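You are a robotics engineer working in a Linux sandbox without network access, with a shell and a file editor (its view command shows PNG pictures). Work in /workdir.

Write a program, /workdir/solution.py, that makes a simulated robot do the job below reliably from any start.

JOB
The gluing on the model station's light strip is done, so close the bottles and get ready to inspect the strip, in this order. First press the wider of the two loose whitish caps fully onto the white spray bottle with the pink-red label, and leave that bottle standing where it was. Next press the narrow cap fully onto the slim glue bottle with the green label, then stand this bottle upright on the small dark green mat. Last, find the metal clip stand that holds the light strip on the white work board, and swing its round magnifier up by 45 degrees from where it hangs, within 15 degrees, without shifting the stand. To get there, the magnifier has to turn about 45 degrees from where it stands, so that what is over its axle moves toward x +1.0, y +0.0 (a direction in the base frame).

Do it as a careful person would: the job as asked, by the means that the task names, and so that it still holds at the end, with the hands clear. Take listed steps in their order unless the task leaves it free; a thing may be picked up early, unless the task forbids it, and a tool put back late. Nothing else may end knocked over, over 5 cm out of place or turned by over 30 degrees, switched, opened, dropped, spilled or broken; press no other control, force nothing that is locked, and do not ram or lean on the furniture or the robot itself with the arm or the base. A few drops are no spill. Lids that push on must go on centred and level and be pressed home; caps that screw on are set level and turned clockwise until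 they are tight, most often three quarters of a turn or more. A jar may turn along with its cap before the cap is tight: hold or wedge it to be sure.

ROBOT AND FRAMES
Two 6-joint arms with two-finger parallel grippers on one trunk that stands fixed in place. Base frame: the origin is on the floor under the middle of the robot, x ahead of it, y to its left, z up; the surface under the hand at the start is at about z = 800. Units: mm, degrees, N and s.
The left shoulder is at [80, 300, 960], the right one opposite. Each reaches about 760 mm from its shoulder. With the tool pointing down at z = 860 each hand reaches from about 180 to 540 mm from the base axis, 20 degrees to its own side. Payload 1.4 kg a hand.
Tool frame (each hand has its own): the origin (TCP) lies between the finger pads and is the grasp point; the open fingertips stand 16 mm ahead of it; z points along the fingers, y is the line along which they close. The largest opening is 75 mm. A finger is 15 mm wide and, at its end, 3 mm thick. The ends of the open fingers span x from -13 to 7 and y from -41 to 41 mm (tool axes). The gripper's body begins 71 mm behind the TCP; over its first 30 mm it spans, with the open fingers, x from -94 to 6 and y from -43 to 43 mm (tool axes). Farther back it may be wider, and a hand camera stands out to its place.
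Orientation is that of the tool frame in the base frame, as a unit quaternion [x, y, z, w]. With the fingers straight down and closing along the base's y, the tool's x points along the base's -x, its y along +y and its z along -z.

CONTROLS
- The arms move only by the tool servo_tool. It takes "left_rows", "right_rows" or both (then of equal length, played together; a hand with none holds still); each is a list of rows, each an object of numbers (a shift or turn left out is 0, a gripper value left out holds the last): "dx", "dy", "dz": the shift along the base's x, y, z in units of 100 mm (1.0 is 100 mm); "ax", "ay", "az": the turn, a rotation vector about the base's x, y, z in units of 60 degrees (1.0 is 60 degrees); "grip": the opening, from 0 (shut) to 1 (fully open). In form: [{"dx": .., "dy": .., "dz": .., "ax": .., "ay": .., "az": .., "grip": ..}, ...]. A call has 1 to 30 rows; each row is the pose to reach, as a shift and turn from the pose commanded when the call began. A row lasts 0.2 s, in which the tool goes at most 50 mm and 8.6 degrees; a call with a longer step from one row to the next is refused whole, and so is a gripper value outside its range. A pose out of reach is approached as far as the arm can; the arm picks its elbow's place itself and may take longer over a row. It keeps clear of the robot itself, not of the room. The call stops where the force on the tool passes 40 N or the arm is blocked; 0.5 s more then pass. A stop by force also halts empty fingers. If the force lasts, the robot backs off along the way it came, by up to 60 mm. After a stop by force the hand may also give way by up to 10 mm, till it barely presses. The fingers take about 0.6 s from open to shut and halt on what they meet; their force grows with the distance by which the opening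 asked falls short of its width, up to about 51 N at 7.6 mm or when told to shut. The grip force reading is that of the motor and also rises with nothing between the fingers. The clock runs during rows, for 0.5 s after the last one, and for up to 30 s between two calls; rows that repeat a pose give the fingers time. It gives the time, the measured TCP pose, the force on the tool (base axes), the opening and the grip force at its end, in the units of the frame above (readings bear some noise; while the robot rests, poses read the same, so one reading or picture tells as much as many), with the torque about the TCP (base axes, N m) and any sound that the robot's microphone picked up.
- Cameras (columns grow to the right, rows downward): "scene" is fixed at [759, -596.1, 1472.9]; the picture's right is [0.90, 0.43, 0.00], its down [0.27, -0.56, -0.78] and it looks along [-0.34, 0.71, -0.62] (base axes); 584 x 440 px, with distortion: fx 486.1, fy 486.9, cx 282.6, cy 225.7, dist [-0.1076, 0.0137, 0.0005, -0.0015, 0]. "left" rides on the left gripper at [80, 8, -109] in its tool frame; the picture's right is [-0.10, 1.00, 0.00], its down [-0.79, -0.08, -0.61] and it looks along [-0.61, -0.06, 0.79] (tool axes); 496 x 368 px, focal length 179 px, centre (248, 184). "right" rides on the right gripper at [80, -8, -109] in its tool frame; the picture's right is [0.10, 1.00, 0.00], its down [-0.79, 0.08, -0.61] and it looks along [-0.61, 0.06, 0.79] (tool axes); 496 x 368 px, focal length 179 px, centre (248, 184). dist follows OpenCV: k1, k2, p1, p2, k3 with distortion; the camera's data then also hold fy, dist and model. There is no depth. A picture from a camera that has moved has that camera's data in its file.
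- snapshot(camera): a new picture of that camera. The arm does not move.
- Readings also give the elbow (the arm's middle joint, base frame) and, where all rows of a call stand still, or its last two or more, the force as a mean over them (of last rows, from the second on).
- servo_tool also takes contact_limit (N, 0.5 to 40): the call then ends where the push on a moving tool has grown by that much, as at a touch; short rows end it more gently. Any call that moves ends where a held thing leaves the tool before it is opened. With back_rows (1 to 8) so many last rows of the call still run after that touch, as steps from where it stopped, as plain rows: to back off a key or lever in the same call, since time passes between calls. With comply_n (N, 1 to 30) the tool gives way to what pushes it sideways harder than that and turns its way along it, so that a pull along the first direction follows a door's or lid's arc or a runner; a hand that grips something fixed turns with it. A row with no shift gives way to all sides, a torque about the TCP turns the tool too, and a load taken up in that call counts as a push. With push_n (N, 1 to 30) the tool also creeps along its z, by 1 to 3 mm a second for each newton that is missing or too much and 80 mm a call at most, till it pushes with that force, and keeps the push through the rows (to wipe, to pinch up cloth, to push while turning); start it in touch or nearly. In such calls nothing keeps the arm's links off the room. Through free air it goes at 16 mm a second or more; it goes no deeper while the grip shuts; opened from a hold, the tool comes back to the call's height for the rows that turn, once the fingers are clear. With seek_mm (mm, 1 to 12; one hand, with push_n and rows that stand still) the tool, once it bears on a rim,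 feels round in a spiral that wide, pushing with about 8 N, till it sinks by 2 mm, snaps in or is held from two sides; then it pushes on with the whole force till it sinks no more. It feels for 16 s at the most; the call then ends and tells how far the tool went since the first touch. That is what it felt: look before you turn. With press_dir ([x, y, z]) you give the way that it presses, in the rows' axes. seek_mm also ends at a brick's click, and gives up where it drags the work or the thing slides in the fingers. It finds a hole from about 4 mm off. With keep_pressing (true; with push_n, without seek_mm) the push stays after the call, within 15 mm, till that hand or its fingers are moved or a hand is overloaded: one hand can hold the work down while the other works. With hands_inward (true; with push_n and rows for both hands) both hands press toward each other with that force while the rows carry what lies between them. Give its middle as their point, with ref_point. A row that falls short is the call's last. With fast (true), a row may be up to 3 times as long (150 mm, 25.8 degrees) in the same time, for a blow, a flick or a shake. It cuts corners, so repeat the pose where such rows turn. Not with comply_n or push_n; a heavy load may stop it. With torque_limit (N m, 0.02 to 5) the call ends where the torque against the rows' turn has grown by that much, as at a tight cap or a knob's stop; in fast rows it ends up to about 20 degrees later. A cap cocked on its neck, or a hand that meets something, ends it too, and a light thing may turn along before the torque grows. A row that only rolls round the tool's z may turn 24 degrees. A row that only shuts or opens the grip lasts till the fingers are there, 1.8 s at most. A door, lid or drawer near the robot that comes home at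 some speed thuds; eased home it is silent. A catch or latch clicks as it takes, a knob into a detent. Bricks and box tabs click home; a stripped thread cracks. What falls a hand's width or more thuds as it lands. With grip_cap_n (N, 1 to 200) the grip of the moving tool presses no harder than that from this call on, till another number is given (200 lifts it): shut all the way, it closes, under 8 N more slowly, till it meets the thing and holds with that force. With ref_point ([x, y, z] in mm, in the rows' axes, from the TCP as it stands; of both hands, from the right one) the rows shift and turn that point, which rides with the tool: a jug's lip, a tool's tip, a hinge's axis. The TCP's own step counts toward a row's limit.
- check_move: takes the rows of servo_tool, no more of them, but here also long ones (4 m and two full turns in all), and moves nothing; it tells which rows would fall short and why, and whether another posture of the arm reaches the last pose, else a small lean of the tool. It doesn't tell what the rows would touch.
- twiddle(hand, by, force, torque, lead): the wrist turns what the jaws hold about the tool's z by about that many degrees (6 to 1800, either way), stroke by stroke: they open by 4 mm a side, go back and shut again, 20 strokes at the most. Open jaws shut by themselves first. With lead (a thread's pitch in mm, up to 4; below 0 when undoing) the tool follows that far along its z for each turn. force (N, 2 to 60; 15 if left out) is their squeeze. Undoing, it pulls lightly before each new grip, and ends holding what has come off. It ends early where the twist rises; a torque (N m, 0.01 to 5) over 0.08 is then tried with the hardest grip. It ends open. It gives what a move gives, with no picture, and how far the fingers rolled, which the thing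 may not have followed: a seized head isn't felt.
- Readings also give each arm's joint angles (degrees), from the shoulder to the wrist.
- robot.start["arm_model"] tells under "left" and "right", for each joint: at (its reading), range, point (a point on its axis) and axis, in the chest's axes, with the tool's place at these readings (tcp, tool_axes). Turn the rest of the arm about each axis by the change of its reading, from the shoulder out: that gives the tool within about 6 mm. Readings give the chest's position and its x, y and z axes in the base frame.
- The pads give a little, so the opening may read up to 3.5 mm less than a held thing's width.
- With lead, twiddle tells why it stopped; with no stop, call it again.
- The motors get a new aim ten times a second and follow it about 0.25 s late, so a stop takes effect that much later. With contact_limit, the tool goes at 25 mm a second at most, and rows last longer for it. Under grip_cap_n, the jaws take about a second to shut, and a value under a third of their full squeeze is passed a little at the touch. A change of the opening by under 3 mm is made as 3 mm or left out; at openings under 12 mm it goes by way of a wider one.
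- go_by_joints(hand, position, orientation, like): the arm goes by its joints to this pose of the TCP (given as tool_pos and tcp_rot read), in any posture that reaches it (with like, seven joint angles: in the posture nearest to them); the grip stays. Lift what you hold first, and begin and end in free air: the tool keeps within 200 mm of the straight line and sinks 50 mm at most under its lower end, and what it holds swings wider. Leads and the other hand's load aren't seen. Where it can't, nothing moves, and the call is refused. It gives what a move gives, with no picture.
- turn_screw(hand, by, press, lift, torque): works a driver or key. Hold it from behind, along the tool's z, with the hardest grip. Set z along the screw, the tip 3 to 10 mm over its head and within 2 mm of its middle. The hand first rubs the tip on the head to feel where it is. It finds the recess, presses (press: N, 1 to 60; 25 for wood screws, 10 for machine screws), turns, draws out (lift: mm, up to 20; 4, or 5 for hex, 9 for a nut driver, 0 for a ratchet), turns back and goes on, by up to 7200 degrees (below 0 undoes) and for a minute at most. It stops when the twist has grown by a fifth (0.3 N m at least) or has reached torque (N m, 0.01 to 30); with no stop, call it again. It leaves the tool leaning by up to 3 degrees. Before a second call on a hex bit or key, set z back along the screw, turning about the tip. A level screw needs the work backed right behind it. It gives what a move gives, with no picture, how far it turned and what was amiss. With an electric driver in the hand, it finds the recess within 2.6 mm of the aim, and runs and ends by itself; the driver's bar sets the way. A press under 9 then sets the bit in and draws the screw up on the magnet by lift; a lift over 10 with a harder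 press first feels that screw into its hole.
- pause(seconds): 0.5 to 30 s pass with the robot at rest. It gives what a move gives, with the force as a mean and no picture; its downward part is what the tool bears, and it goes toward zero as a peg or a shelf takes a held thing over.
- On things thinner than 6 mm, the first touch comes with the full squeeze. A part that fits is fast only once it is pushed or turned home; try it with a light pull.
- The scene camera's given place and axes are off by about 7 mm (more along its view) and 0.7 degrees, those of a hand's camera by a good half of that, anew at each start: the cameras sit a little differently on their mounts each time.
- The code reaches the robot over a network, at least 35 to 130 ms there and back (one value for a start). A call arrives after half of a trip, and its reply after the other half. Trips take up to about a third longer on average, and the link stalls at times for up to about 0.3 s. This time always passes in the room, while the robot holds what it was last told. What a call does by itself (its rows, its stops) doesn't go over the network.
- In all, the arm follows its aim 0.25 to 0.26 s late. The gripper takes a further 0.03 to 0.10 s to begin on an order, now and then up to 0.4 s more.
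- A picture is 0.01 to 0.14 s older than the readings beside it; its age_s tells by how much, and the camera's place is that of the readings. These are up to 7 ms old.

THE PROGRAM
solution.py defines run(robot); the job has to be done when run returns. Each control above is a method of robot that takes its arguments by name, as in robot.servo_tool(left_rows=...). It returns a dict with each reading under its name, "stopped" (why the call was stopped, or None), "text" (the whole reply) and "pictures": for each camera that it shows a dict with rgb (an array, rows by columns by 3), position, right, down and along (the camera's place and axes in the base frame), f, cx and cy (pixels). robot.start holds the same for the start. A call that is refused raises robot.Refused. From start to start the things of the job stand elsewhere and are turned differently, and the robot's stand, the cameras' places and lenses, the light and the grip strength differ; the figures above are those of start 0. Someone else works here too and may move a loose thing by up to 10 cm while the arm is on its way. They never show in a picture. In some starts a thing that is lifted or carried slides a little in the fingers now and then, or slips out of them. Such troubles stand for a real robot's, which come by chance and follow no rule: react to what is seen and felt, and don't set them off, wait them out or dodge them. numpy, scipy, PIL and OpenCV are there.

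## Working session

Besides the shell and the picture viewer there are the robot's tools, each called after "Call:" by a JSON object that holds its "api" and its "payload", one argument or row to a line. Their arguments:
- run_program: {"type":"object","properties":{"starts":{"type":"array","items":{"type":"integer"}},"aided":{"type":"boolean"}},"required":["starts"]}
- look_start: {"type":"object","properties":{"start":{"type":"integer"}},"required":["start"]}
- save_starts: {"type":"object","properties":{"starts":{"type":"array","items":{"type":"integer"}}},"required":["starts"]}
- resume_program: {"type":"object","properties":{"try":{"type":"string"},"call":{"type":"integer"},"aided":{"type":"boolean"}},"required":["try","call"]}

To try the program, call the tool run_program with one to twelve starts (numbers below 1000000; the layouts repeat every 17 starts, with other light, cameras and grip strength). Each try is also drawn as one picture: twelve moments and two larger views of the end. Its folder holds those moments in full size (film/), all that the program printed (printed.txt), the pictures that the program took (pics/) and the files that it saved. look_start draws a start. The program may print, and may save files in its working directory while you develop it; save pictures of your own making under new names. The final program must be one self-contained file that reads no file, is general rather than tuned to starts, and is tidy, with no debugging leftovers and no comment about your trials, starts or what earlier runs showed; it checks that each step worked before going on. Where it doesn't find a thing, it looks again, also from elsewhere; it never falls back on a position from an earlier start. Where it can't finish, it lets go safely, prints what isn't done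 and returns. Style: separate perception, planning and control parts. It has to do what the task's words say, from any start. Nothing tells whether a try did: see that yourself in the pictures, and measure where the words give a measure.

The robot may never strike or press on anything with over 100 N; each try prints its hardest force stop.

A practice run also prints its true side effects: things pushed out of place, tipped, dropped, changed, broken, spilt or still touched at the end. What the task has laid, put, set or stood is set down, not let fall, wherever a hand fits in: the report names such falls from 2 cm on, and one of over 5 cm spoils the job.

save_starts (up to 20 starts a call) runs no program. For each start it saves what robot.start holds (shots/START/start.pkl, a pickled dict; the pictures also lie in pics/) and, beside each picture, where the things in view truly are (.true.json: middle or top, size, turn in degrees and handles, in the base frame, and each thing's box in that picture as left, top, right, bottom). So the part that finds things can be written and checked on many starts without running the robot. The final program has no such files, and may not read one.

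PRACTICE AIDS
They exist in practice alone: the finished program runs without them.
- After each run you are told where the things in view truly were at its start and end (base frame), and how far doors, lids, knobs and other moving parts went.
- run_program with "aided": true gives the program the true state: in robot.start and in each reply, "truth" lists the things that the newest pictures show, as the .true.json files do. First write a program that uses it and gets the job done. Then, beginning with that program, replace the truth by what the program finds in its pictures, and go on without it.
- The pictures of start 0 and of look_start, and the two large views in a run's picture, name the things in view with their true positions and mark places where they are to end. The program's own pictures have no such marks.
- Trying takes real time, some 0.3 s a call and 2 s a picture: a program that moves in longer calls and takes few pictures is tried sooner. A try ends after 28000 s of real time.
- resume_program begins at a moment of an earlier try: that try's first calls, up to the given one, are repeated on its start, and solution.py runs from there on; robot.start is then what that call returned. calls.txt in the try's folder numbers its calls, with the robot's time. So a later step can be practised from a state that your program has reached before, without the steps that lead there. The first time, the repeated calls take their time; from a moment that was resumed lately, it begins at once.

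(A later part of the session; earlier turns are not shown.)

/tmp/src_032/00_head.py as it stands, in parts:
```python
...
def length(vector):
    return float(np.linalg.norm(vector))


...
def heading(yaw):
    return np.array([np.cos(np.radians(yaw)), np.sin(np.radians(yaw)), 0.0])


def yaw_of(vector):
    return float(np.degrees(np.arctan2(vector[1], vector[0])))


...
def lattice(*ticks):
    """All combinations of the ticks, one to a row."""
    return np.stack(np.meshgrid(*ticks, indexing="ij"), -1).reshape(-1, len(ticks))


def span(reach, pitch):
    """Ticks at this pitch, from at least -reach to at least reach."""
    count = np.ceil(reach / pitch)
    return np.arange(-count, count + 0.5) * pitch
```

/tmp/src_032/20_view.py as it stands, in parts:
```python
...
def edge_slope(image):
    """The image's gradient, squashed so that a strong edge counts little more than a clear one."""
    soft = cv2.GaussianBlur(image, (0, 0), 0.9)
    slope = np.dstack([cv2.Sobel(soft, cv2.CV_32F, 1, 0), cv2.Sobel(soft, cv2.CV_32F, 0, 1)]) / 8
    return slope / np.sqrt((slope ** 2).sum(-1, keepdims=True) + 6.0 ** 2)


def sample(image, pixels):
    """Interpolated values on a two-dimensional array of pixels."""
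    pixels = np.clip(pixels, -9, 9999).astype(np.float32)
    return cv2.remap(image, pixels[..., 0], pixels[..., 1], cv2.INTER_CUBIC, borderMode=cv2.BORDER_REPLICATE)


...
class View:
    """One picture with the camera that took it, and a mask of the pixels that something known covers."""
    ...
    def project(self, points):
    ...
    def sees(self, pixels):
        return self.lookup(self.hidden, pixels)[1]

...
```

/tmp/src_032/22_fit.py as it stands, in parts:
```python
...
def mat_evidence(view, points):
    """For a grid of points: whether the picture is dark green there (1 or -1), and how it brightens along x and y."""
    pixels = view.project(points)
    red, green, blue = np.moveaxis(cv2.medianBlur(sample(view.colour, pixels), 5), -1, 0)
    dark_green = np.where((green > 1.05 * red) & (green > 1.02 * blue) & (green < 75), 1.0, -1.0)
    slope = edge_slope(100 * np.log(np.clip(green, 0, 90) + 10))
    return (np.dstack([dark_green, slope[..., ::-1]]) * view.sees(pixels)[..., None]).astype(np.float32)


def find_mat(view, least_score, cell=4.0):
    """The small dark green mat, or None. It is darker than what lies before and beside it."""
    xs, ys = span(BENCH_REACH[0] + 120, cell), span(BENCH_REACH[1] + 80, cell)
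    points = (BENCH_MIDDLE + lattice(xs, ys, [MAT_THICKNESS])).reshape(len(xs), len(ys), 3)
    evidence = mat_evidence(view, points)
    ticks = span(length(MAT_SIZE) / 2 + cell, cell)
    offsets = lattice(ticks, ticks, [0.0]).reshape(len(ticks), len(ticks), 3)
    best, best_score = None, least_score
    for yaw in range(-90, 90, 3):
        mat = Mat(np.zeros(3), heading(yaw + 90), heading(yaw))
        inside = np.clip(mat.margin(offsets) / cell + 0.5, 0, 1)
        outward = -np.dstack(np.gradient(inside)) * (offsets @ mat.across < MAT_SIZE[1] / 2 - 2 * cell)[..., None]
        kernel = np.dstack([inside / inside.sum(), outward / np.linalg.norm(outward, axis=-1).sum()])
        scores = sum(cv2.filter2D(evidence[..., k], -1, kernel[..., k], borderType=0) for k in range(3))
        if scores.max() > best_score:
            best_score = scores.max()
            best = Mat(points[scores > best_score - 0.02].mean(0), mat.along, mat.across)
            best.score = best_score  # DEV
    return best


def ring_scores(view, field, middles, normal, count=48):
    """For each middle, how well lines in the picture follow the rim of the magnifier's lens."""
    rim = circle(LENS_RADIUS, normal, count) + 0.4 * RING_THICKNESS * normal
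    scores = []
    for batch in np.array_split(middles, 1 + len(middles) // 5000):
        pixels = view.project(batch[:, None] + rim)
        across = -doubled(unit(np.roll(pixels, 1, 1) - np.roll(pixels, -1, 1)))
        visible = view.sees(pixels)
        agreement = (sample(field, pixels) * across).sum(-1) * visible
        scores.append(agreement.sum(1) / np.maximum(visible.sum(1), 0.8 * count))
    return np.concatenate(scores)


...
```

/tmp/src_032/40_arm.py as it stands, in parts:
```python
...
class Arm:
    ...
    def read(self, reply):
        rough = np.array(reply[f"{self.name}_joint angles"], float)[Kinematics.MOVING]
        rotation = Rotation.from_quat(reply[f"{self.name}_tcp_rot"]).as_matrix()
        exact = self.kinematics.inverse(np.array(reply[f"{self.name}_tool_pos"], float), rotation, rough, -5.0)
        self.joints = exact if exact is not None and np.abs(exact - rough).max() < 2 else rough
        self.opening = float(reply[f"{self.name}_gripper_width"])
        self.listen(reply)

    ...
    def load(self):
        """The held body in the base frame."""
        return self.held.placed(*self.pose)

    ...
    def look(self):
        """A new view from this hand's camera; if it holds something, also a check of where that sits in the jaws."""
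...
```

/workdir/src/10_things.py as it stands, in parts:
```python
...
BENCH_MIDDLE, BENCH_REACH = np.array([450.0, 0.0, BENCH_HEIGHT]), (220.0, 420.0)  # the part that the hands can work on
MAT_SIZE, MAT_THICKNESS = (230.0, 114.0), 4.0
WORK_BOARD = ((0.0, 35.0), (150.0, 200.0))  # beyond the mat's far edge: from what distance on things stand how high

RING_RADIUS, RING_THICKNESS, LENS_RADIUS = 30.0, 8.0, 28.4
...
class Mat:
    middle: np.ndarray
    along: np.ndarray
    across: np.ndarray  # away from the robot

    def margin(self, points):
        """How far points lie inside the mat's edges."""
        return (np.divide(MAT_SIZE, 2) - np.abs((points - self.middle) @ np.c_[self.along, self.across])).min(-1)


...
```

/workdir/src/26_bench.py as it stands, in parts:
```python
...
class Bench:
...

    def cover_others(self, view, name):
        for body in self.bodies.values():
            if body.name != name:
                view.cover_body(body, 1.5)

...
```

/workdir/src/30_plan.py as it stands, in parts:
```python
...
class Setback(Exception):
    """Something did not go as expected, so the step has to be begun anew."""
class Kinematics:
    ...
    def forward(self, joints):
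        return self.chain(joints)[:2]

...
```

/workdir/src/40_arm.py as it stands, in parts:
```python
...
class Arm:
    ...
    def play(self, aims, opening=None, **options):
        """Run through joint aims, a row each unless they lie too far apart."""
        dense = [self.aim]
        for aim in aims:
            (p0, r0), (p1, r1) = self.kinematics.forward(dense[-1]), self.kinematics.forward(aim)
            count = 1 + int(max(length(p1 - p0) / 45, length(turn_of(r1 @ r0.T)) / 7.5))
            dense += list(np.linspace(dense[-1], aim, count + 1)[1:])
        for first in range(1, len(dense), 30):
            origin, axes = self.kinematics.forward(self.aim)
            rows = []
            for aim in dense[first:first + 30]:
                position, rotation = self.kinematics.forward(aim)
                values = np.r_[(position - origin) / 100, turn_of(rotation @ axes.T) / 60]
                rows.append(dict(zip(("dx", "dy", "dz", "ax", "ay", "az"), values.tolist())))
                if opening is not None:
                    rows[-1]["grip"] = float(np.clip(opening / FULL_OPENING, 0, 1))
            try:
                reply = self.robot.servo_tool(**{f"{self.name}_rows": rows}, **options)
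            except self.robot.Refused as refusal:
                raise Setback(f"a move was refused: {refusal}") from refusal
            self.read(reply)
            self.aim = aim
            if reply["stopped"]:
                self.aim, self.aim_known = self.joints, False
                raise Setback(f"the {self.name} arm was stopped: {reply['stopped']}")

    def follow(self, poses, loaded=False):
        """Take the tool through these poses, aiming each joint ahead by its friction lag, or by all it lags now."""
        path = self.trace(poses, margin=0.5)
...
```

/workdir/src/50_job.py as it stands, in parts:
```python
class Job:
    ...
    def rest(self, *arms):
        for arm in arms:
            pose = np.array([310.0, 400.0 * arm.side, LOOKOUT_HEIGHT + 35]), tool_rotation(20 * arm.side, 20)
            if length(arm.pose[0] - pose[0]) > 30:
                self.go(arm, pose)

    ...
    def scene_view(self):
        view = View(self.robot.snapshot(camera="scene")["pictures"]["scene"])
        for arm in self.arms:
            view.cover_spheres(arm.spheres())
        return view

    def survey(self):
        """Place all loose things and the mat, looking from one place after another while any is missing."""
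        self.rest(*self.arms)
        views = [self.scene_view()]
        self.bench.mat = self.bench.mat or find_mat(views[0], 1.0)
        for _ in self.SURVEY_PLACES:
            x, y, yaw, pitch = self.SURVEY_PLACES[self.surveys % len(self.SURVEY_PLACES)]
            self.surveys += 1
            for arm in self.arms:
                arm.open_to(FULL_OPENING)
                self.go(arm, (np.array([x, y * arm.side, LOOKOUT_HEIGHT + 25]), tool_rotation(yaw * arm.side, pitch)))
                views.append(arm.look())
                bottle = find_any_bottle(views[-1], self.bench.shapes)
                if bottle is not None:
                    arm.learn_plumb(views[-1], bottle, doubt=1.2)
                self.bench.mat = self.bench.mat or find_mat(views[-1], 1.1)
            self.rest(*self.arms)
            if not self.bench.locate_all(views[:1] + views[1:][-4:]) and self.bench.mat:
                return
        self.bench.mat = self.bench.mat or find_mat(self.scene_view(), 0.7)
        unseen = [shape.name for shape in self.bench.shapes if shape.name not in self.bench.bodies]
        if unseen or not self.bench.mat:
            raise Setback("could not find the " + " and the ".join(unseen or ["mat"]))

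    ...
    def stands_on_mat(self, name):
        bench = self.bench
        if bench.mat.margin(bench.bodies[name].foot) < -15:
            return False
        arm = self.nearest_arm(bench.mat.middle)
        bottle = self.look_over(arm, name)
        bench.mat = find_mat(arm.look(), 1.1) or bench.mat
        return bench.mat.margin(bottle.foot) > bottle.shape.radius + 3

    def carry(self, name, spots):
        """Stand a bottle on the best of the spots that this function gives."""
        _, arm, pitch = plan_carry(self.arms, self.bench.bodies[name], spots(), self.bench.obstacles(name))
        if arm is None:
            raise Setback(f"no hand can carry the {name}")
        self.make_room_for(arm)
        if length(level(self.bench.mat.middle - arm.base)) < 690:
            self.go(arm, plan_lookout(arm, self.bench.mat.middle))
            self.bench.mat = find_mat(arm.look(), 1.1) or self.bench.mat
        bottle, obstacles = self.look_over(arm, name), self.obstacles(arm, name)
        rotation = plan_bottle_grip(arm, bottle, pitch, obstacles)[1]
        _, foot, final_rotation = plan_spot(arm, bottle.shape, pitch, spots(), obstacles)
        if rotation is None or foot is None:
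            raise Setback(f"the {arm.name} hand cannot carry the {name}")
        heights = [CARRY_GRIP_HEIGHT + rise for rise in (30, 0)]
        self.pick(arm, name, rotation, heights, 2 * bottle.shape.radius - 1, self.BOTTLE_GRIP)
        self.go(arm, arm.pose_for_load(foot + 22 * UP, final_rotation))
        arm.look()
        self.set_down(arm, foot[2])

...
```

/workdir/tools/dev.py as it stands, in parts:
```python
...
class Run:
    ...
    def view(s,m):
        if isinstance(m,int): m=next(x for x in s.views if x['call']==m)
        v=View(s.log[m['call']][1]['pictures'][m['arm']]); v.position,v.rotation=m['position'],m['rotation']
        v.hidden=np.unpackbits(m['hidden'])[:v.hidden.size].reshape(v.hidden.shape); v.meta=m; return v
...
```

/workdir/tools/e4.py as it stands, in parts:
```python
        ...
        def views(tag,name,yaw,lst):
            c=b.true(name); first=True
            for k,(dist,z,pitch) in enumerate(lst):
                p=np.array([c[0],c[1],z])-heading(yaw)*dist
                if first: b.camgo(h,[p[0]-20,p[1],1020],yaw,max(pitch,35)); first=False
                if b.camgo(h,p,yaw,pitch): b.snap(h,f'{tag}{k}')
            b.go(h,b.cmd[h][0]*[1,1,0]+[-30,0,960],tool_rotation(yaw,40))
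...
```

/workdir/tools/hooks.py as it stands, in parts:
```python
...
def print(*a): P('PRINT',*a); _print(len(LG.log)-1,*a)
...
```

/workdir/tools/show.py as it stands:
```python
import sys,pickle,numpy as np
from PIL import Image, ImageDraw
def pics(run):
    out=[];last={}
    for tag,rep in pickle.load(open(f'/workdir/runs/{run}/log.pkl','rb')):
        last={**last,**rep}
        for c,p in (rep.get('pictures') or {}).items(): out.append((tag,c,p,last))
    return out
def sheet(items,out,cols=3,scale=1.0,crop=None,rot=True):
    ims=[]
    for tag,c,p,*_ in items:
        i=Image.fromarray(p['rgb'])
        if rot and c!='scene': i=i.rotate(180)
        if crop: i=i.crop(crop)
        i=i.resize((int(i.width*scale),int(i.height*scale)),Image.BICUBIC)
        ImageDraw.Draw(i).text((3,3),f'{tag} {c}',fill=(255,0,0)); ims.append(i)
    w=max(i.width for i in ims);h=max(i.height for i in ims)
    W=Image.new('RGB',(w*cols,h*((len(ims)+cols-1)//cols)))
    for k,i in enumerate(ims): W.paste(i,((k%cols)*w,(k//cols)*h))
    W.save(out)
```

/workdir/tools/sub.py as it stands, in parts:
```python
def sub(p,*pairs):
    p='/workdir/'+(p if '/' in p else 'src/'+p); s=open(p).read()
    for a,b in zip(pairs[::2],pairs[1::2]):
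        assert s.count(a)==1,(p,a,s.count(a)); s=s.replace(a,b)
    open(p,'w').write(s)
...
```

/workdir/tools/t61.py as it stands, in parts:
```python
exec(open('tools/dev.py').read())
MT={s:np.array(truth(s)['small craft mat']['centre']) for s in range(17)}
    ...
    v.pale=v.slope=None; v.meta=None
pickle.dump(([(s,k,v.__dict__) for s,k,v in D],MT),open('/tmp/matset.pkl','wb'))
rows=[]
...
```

```bash
cd /workdir; cat > tools/t62.py <<'EOF'
exec(open('tools/dev.py').read())
D,MT=pickle.load(open('/tmp/matset.pkl','rb'))
def mk(d):
    v=View.__new__(View); v.__dict__.update(d); return v
D=[(s,k,mk(d)) for s,k,d in D]
cell=4.0
xs, ys = span(BENCH_REACH[0] + 120, cell), span(BENCH_REACH[1] + 80, cell)
points = (BENCH_MIDDLE + lattice(xs, ys, [MAT_THICKNESS])).reshape(len(xs), len(ys), 3)
ticks = span(length(MAT_SIZE) / 2 + cell, cell); offsets = lattice(ticks, ticks, [0.0]).reshape(len(ticks), len(ticks), 3)
KS={}
for yaw in range(-90,90,6):
    mat = Mat(np.zeros(3), heading(yaw + 90), heading(yaw))
    inside = np.clip(mat.margin(offsets) / cell + 0.5, 0, 1)
    outward = -np.dstack(np.gradient(inside)) * (offsets @ mat.across < MAT_SIZE[1] / 2 - 2 * cell)[..., None]
    KS[yaw]=np.dstack([inside / inside.sum(), outward / np.linalg.norm(outward, axis=-1).sum()])
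def ev(view,gr,gb,lo,hi,cl):
    pixels = view.project(points)
    red, green, blue = np.moveaxis(cv2.medianBlur(sample(view.colour, pixels), 5), -1, 0)
    dark_green = np.where((green > gr * red) & (green > gb * blue) & (green < hi)&(green>lo), 1.0, -1.0)
    slope = edge_slope(100 * np.log(np.clip(green, lo, cl) + 10))
    return (np.dstack([dark_green, slope[..., ::-1]]) * view.sees(pixels)[..., None]).astype(np.float32)
for par in eval(sys.argv[1]):
    res={'scene':[],'left':[],'right':[],'close':[]}
    for s,k,v in D:
        e=ev(v,*par); near=np.linalg.norm((points-MT[s%17])[...,:2],axis=-1)<(40 if k in('scene','close') else 60); t=f=-9
        for yaw,K in KS.items():
            sc=sum(cv2.filter2D(e[..., j], -1, K[..., j], borderType=0) for j in range(3))
            if abs(yaw)<=12: t=max(t,sc[near].max())
            far=np.linalg.norm((points-MT[s%17])[...,:2],axis=-1)>130
            f=max(f,sc[far].max(),sc.max() if abs(yaw)>24 else -9)
        res[k].append((t,f,s))
    print(par)
    for k,r in res.items():
        r=np.array(r); print('  ',k,len(r),'true',np.percentile(r[:,0],[0,5,25,50]),'false',np.percentile(r[:,1],[50,95,100]),'margin',np.percentile(r[:,0]-r[:,1],[0,5,25,50]),'worst',r[np.argsort(r[:,0]-r[:,1])[:3],2])
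EOF
time python tools/t62.py "[(1.05,1.02,0,75,90),(1.05,1.0,25,85,100),(1.1,0.97,25,85,100)]"
```

```text
(1.05, 1.02, 0, 75, 90)
   scene 74 true [0.38 1.23 1.45 1.55] false [0.72 0.83 1.17] margin [-0.07  0.71  0.79  0.83] worst [208.  12. 103.]
   left 54 true [0.49 0.57 0.71 0.95] false [0.68 0.87 0.92] margin [-0.14 -0.04  0.17  0.27] worst [208.   4.  38.]
   right 54 true [0.09 0.22 0.8  0.98] false [0.69 1.   1.02] margin [-0.21 -0.1   0.06  0.29] worst [46. 35. 48.]
   close 69 true [0.74 0.97 1.22 1.33] false [0.82 0.92 0.97] margin [-0.04  0.26  0.41  0.48] worst [ 24. 102. 109.]
(1.05, 1.0, 25, 85, 100)
   scene 74 true [1.   1.48 1.6  1.66] false [0.8 1.  1.1] margin [0.4  0.63 0.82 0.86] worst [ 12. 106. 103.]
   left 54 true [0.46 0.55 0.73 0.96] false [0.75 0.93 0.97] margin [-0.23 -0.12  0.02  0.2 ] worst [ 24. 109. 111.]
   right 54 true [0.3  0.36 0.92 1.25] false [0.68 0.94 1.03] margin [-0.02  0.02  0.35  0.53] worst [ 46. 102.  14.]
   close 69 true [0.76 1.04 1.18 1.37] false [0.75 0.84 0.92] margin [0.12 0.36 0.5  0.63] worst [ 24. 102.  47.]
(1.1, 0.97, 25, 85, 100)
   scene 74 true [1.06 1.5  1.61 1.68] false [0.8  0.88 0.92] margin [0.42 0.73 0.84 0.87] worst [ 12. 103. 309.]
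   left 54 true [0.45 0.55 0.74 0.96] false [0.69 0.85 0.88] margin [-0.12 -0.06  0.11  0.26] worst [111.  24. 109.]
   right 54 true [0.11 0.25 0.86 1.14] false [0.66 0.93 1.01] margin [-0.19 -0.1   0.31  0.48] worst [ 46. 102.  14.]
   close 69 true [0.51 0.81 1.13 1.31] false [0.72 0.83 0.9 ] margin [-0.12  0.2   0.43  0.59] worst [ 24. 116. 102.]
real	2m56.218s
user	2m50.065s
sys	0m1.171s
```

```bash
cd /workdir; (python tools/t62.py "[(1.1,1.0,25,85,100)]" > /tmp/a.txt &  python tools/t62.py "[(1.1,0.99,30,88,100)]" > /tmp/b.txt; wait); cat /tmp/a.txt /tmp/b.txt
```

```text
(1.1, 1.0, 25, 85, 100)
   scene 74 true [0.99 1.46 1.58 1.65] false [0.78 0.87 0.9 ] margin [0.39 0.74 0.84 0.86] worst [ 12. 103. 309.]
   left 54 true [0.45 0.54 0.72 0.94] false [0.67 0.84 0.88] margin [-0.08 -0.05  0.13  0.29] worst [111.  24. 109.]
   right 54 true [0.11 0.24 0.85 1.14] false [0.65 0.92 1.  ] margin [-0.2  -0.04  0.3   0.48] worst [ 46. 102.  14.]
   close 69 true [0.51 0.81 1.13 1.3 ] false [0.71 0.82 0.89] margin [-0.12  0.2   0.43  0.59] worst [ 24. 102.  24.]
(1.1, 0.99, 30, 88, 100)
   scene 74 true [1.07 1.49 1.6  1.67] false [0.8  0.88 0.9 ] margin [0.44 0.74 0.84 0.87] worst [ 12. 103. 309.]
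   left 54 true [0.44 0.53 0.73 0.95] false [0.69 0.85 0.88] margin [-0.11 -0.08  0.1   0.26] worst [109.  24. 111.]
   right 54 true [0.1  0.25 0.85 1.15] false [0.67 0.92 0.99] margin [-0.2  -0.05  0.32  0.5 ] worst [ 46. 102.  14.]
   close 69 true [0.51 0.75 1.11 1.27] false [0.69 0.8  0.87] margin [-0.09  0.21  0.43  0.6 ] worst [ 24. 102. 116.]
```

```bash
cd /workdir; cat > /tmp/e.py <<'EOF'
import sys; sys.path.insert(0,'tools')
from sub import *
sub('10_things.py',
'''    across: np.ndarray  # away from the robot
''','''    across: np.ndarray  # away from the robot
    score: float = 0.0  # how well it matched a picture
''',
'''MAT_SIZE, MAT_THICKNESS = (230.0, 114.0), 4.0
''','''MAT_SIZE, MAT_THICKNESS = (230.0, 114.0), 4.0
SURE_MAT_SCORE = 1.12
''')
sub('22_fit.py',
'''    dark_green = np.where((green > 1.05 * red) & (green > 1.02 * blue) & (green < 75), 1.0, -1.0)
    slope = edge_slope(100 * np.log(np.clip(green, 0, 90) + 10))
''','''    darkest, lightest = 28, 86  # what is darker is black, whatever the camera's colour cast makes of it
    dark_green = np.where((green > 1.06 * red) & (green > blue) & (green > darkest) & (green < lightest), 1.0, -1.0)
    slope = edge_slope(100 * np.log(np.clip(green, darkest, lightest + 14) + 10))
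''',
'''def find_mat(view, least_score, cell=4.0):
    """The small dark green mat, or None. It is darker than what lies before and beside it."""
''','''def find_mat(view, cell=4.0):
    """The best match of the small dark green mat. It is darker than what lies before and beside it."""
''',
'''    best, best_score = None, least_score
    for yaw in range(-90, 90, 3):
''','''    mats = []
    for yaw in range(-90, 90, 3):
''',
'''        if scores.max() > best_score:
            best_score = scores.max()
            best = Mat(points[scores > best_score - 0.02].mean(0), mat.along, mat.across)
            best.score = best_score  # DEV
    return best
''','''        peak = points.reshape(-1, 3)[scores.argmax()]
        plateau = (scores > scores.max() - 0.02) & (np.linalg.norm(points - peak, axis=-1) < 60)
        mats.append(Mat(points[plateau].mean(0), mat.along, mat.across, float(scores.max())))
    return max(mats, key=lambda mat: mat.score)
''')
sub('26_bench.py',
'''    def cover_others(self, view, name):
''','''    def refresh_mat(self, view):
        mat = find_mat(view)
        if mat.score > SURE_MAT_SCORE:
            self.mat = mat

    def cover_others(self, view, name):
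''')
sub('50_job.py',
'''        self.bench.mat = self.bench.mat or find_mat(views[0], 1.0)
        for _ in self.SURVEY_PLACES:
''','''        mats = [find_mat(views[0])]
        for allowance in (0.0, 0.0, 0.1, 0.3):
''',
'''                self.bench.mat = self.bench.mat or find_mat(views[-1], 1.1)
            self.rest(*self.arms)
''','''                mats.append(find_mat(views[-1]))
            self.rest(*self.arms)
            mat = max(mats, key=lambda mat: mat.score)
            if mat.score > SURE_MAT_SCORE - allowance:
                self.bench.mat = mat
''',
'''        self.bench.mat = self.bench.mat or find_mat(self.scene_view(), 0.7)
''','',
'''        bench.mat = find_mat(arm.look(), 1.1) or bench.mat
''','''        bench.refresh_mat(arm.look())
''',
'''            self.bench.mat = find_mat(arm.look(), 1.1) or self.bench.mat
''','''            self.bench.refresh_mat(arm.look())
''')
sub('40_arm.py',
'''            self.aim = aim
            if reply["stopped"]:
                self.aim, self.aim_known = self.joints, False
                raise Setback(f"the {self.name} arm was stopped: {reply['stopped']}")
''','''            self.aim = aim
            if reply["stopped"] or "out of reach" in reply["text"]:
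                self.aim_known = False  # the robot has changed the aim by itself
                if reply["stopped"] or length(position - self.kinematics.forward(self.joints)[0]) > 20:
                    self.aim = self.joints
                    raise Setback(f"the {self.name} arm was stopped: {reply['stopped'] or 'out of reach'}")
''')
EOF
python /tmp/e.py; cat > tools/t63.py <<'EOF'
exec(open('tools/dev.py').read())
D,MT=pickle.load(open('/tmp/matset.pkl','rb'))
def mk(d):
    v=View.__new__(View); v.__dict__.update(d); return v
res={'scene':[],'left':[],'right':[],'close':[]}
t=time.time()
for s,k,d in D:
    m=find_mat(mk(d)); res[k].append((m.score,*(m.middle-MT[s%17])[:2],yaw_of(m.across),s))
print((time.time()-t)/len(D))
for k,r in res.items():
    r=np.array(r); ok=r[:,0]>SURE_MAT_SCORE; e=np.hypot(r[:,1],r[:,2])
    print(k,len(r),'accepted',ok.sum(),'err',np.percentile(e[ok],[50,90,100]),'yaw',np.abs(r[ok,3]).max(),'worst',r[ok][np.argsort(-e[ok])[:3]].round(2).tolist())
    if k=='scene': print(r[np.argsort(r[:,0])[:5]])
EOF
python tools/t63.py
```

```text
0.5087379440368409
scene 74 accepted 72 err [10.   18.09 27.2 ] yaw 3.0000000000000004 worst [[1.64, -8.0, 26.0, 0.0, 121.0], [1.75, 16.0, 20.0, -3.0, 61.0], [1.59, -18.0, -14.0, 0.0, 117.0]]
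[[  1.03  18.    16.    -3.    12.  ]
 [  1.12   4.    -4.     0.   103.  ]
 [  1.44  -4.     0.     0.   208.  ]
 [  1.49   0.    -4.     3.    41.  ]
 [  1.49   4.     4.     0.    53.  ]]
left 54 accepted 11 err [13.35 21.1  22.36] yaw 6.000000000000001 worst [[1.17, -20.0, 10.0, 0.0, 102.0], [1.13, 21.0, 2.0, 3.0, 30.0], [1.13, 18.0, 4.0, 3.0, 47.0]]
right 54 accepted 33 err [16.  46.7 52.5] yaw 6.000000000000001 worst [[1.6, 34.0, 40.0, 6.0, 11.0], [1.24, 42.0, 28.0, 0.0, 103.0], [1.63, 32.0, 36.0, 6.0, 113.0]]
close 69 accepted 57 err [ 8.94 17.   26.08] yaw 6.000000000000001 worst [[1.46, 14.0, 22.0, 0.0, 41.0], [1.19, -18.0, -8.0, 0.0, 46.0], [1.32, -17.33, 9.33, 3.0, 113.0]]
```

```bash
cd /workdir; cat > /tmp/e.py <<'EOF'
import sys; sys.path.insert(0,'tools')
from sub import *
sub('22_fit.py',
'''def ring_scores(view, field''','''def choose_mat(mats, least_score):
    """Of these matches, listed with the truest camera's first, the first that agrees with the best; or None."""
    best = max(mats, key=lambda mat: mat.score)
    if best.score < least_score:
        return None
    return next(mat for mat in mats if mat.score > 0.6 * best.score and length(mat.middle - best.middle) < 70)


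def ring_scores(view, field''')
sub('50_job.py',
'''            mat = max(mats, key=lambda mat: mat.score)
            if mat.score > SURE_MAT_SCORE - allowance:
                self.bench.mat = mat
''','''            self.bench.mat = choose_mat(mats, SURE_MAT_SCORE - allowance) or self.bench.mat
''')
EOF
python /tmp/e.py; sed -n '/def survey/,/def look_over/p' src/50_job.py; sed -n '/def play/,/def follow/p' src/40_arm.py; bash tools/build.sh final; python tools/unused.py; awk 'length>120{print FILENAME": "FNR": "length}' solution.py; bash tools/build.sh
```

```text
    def survey(self):
        """Place all loose things and the mat, looking from one place after another while any is missing."""
        self.rest(*self.arms)
        views = [self.scene_view()]
        mats = [find_mat(views[0])]
        for allowance in (0.0, 0.0, 0.1, 0.3):
            x, y, yaw, pitch = self.SURVEY_PLACES[self.surveys % len(self.SURVEY_PLACES)]
            self.surveys += 1
            for arm in self.arms:
                arm.open_to(FULL_OPENING)
                self.go(arm, (np.array([x, y * arm.side, LOOKOUT_HEIGHT + 25]), tool_rotation(yaw * arm.side, pitch)))
                views.append(arm.look())
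                bottle = find_any_bottle(views[-1], self.bench.shapes)
                if bottle is not None:
                    arm.learn_plumb(views[-1], bottle, doubt=1.2)
                mats.append(find_mat(views[-1]))
            self.rest(*self.arms)
            self.bench.mat = choose_mat(mats, SURE_MAT_SCORE - allowance) or self.bench.mat
            if not self.bench.locate_all(views[:1] + views[1:][-4:]) and self.bench.mat:
                return
        unseen = [shape.name for shape in self.bench.shapes if shape.name not in self.bench.bodies]
        if unseen or not self.bench.mat:
            raise Setback("could not find the " + " and the ".join(unseen or ["mat"]))

    def look_over(self, arm, name):
    def play(self, aims, opening=None, **options):
        """Run through joint aims, a row each unless they lie too far apart."""
        dense = [self.aim]
        for aim in aims:
            (p0, r0), (p1, r1) = self.kinematics.forward(dense[-1]), self.kinematics.forward(aim)
            count = 1 + int(max(length(p1 - p0) / 45, length(turn_of(r1 @ r0.T)) / 7.5))
            dense += list(np.linspace(dense[-1], aim, count + 1)[1:])
        for first in range(1, len(dense), 30):
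            origin, axes = self.kinematics.forward(self.aim)
            rows = []
            for aim in dense[first:first + 30]:
                position, rotation = self.kinematics.forward(aim)
                values = np.r_[(position - origin) / 100, turn_of(rotation @ axes.T) / 60]
                rows.append(dict(zip(("dx", "dy", "dz", "ax", "ay", "az"), values.tolist())))
                if opening is not None:
                    rows[-1]["grip"] = float(np.clip(opening / FULL_OPENING, 0, 1))
            try:
                reply = self.robot.servo_tool(**{f"{self.name}_rows": rows}, **options)
            except self.robot.Refused as refusal:
                raise Setback(f"a move was refused: {refusal}") from refusal
            self.read(reply)
            self.aim = aim
            if reply["stopped"] or "out of reach" in reply["text"]:
                self.aim_known = False  # the robot has changed the aim by itself
                if reply["stopped"] or length(position - self.kinematics.forward(self.joints)[0]) > 20:
                    self.aim = self.joints
                    raise Setback(f"the {self.name} arm was stopped: {reply['stopped'] or 'out of reach'}")

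    def follow(self, poses, loaded=False):
1773 solution.py
unused def run
1876 solution.py
```

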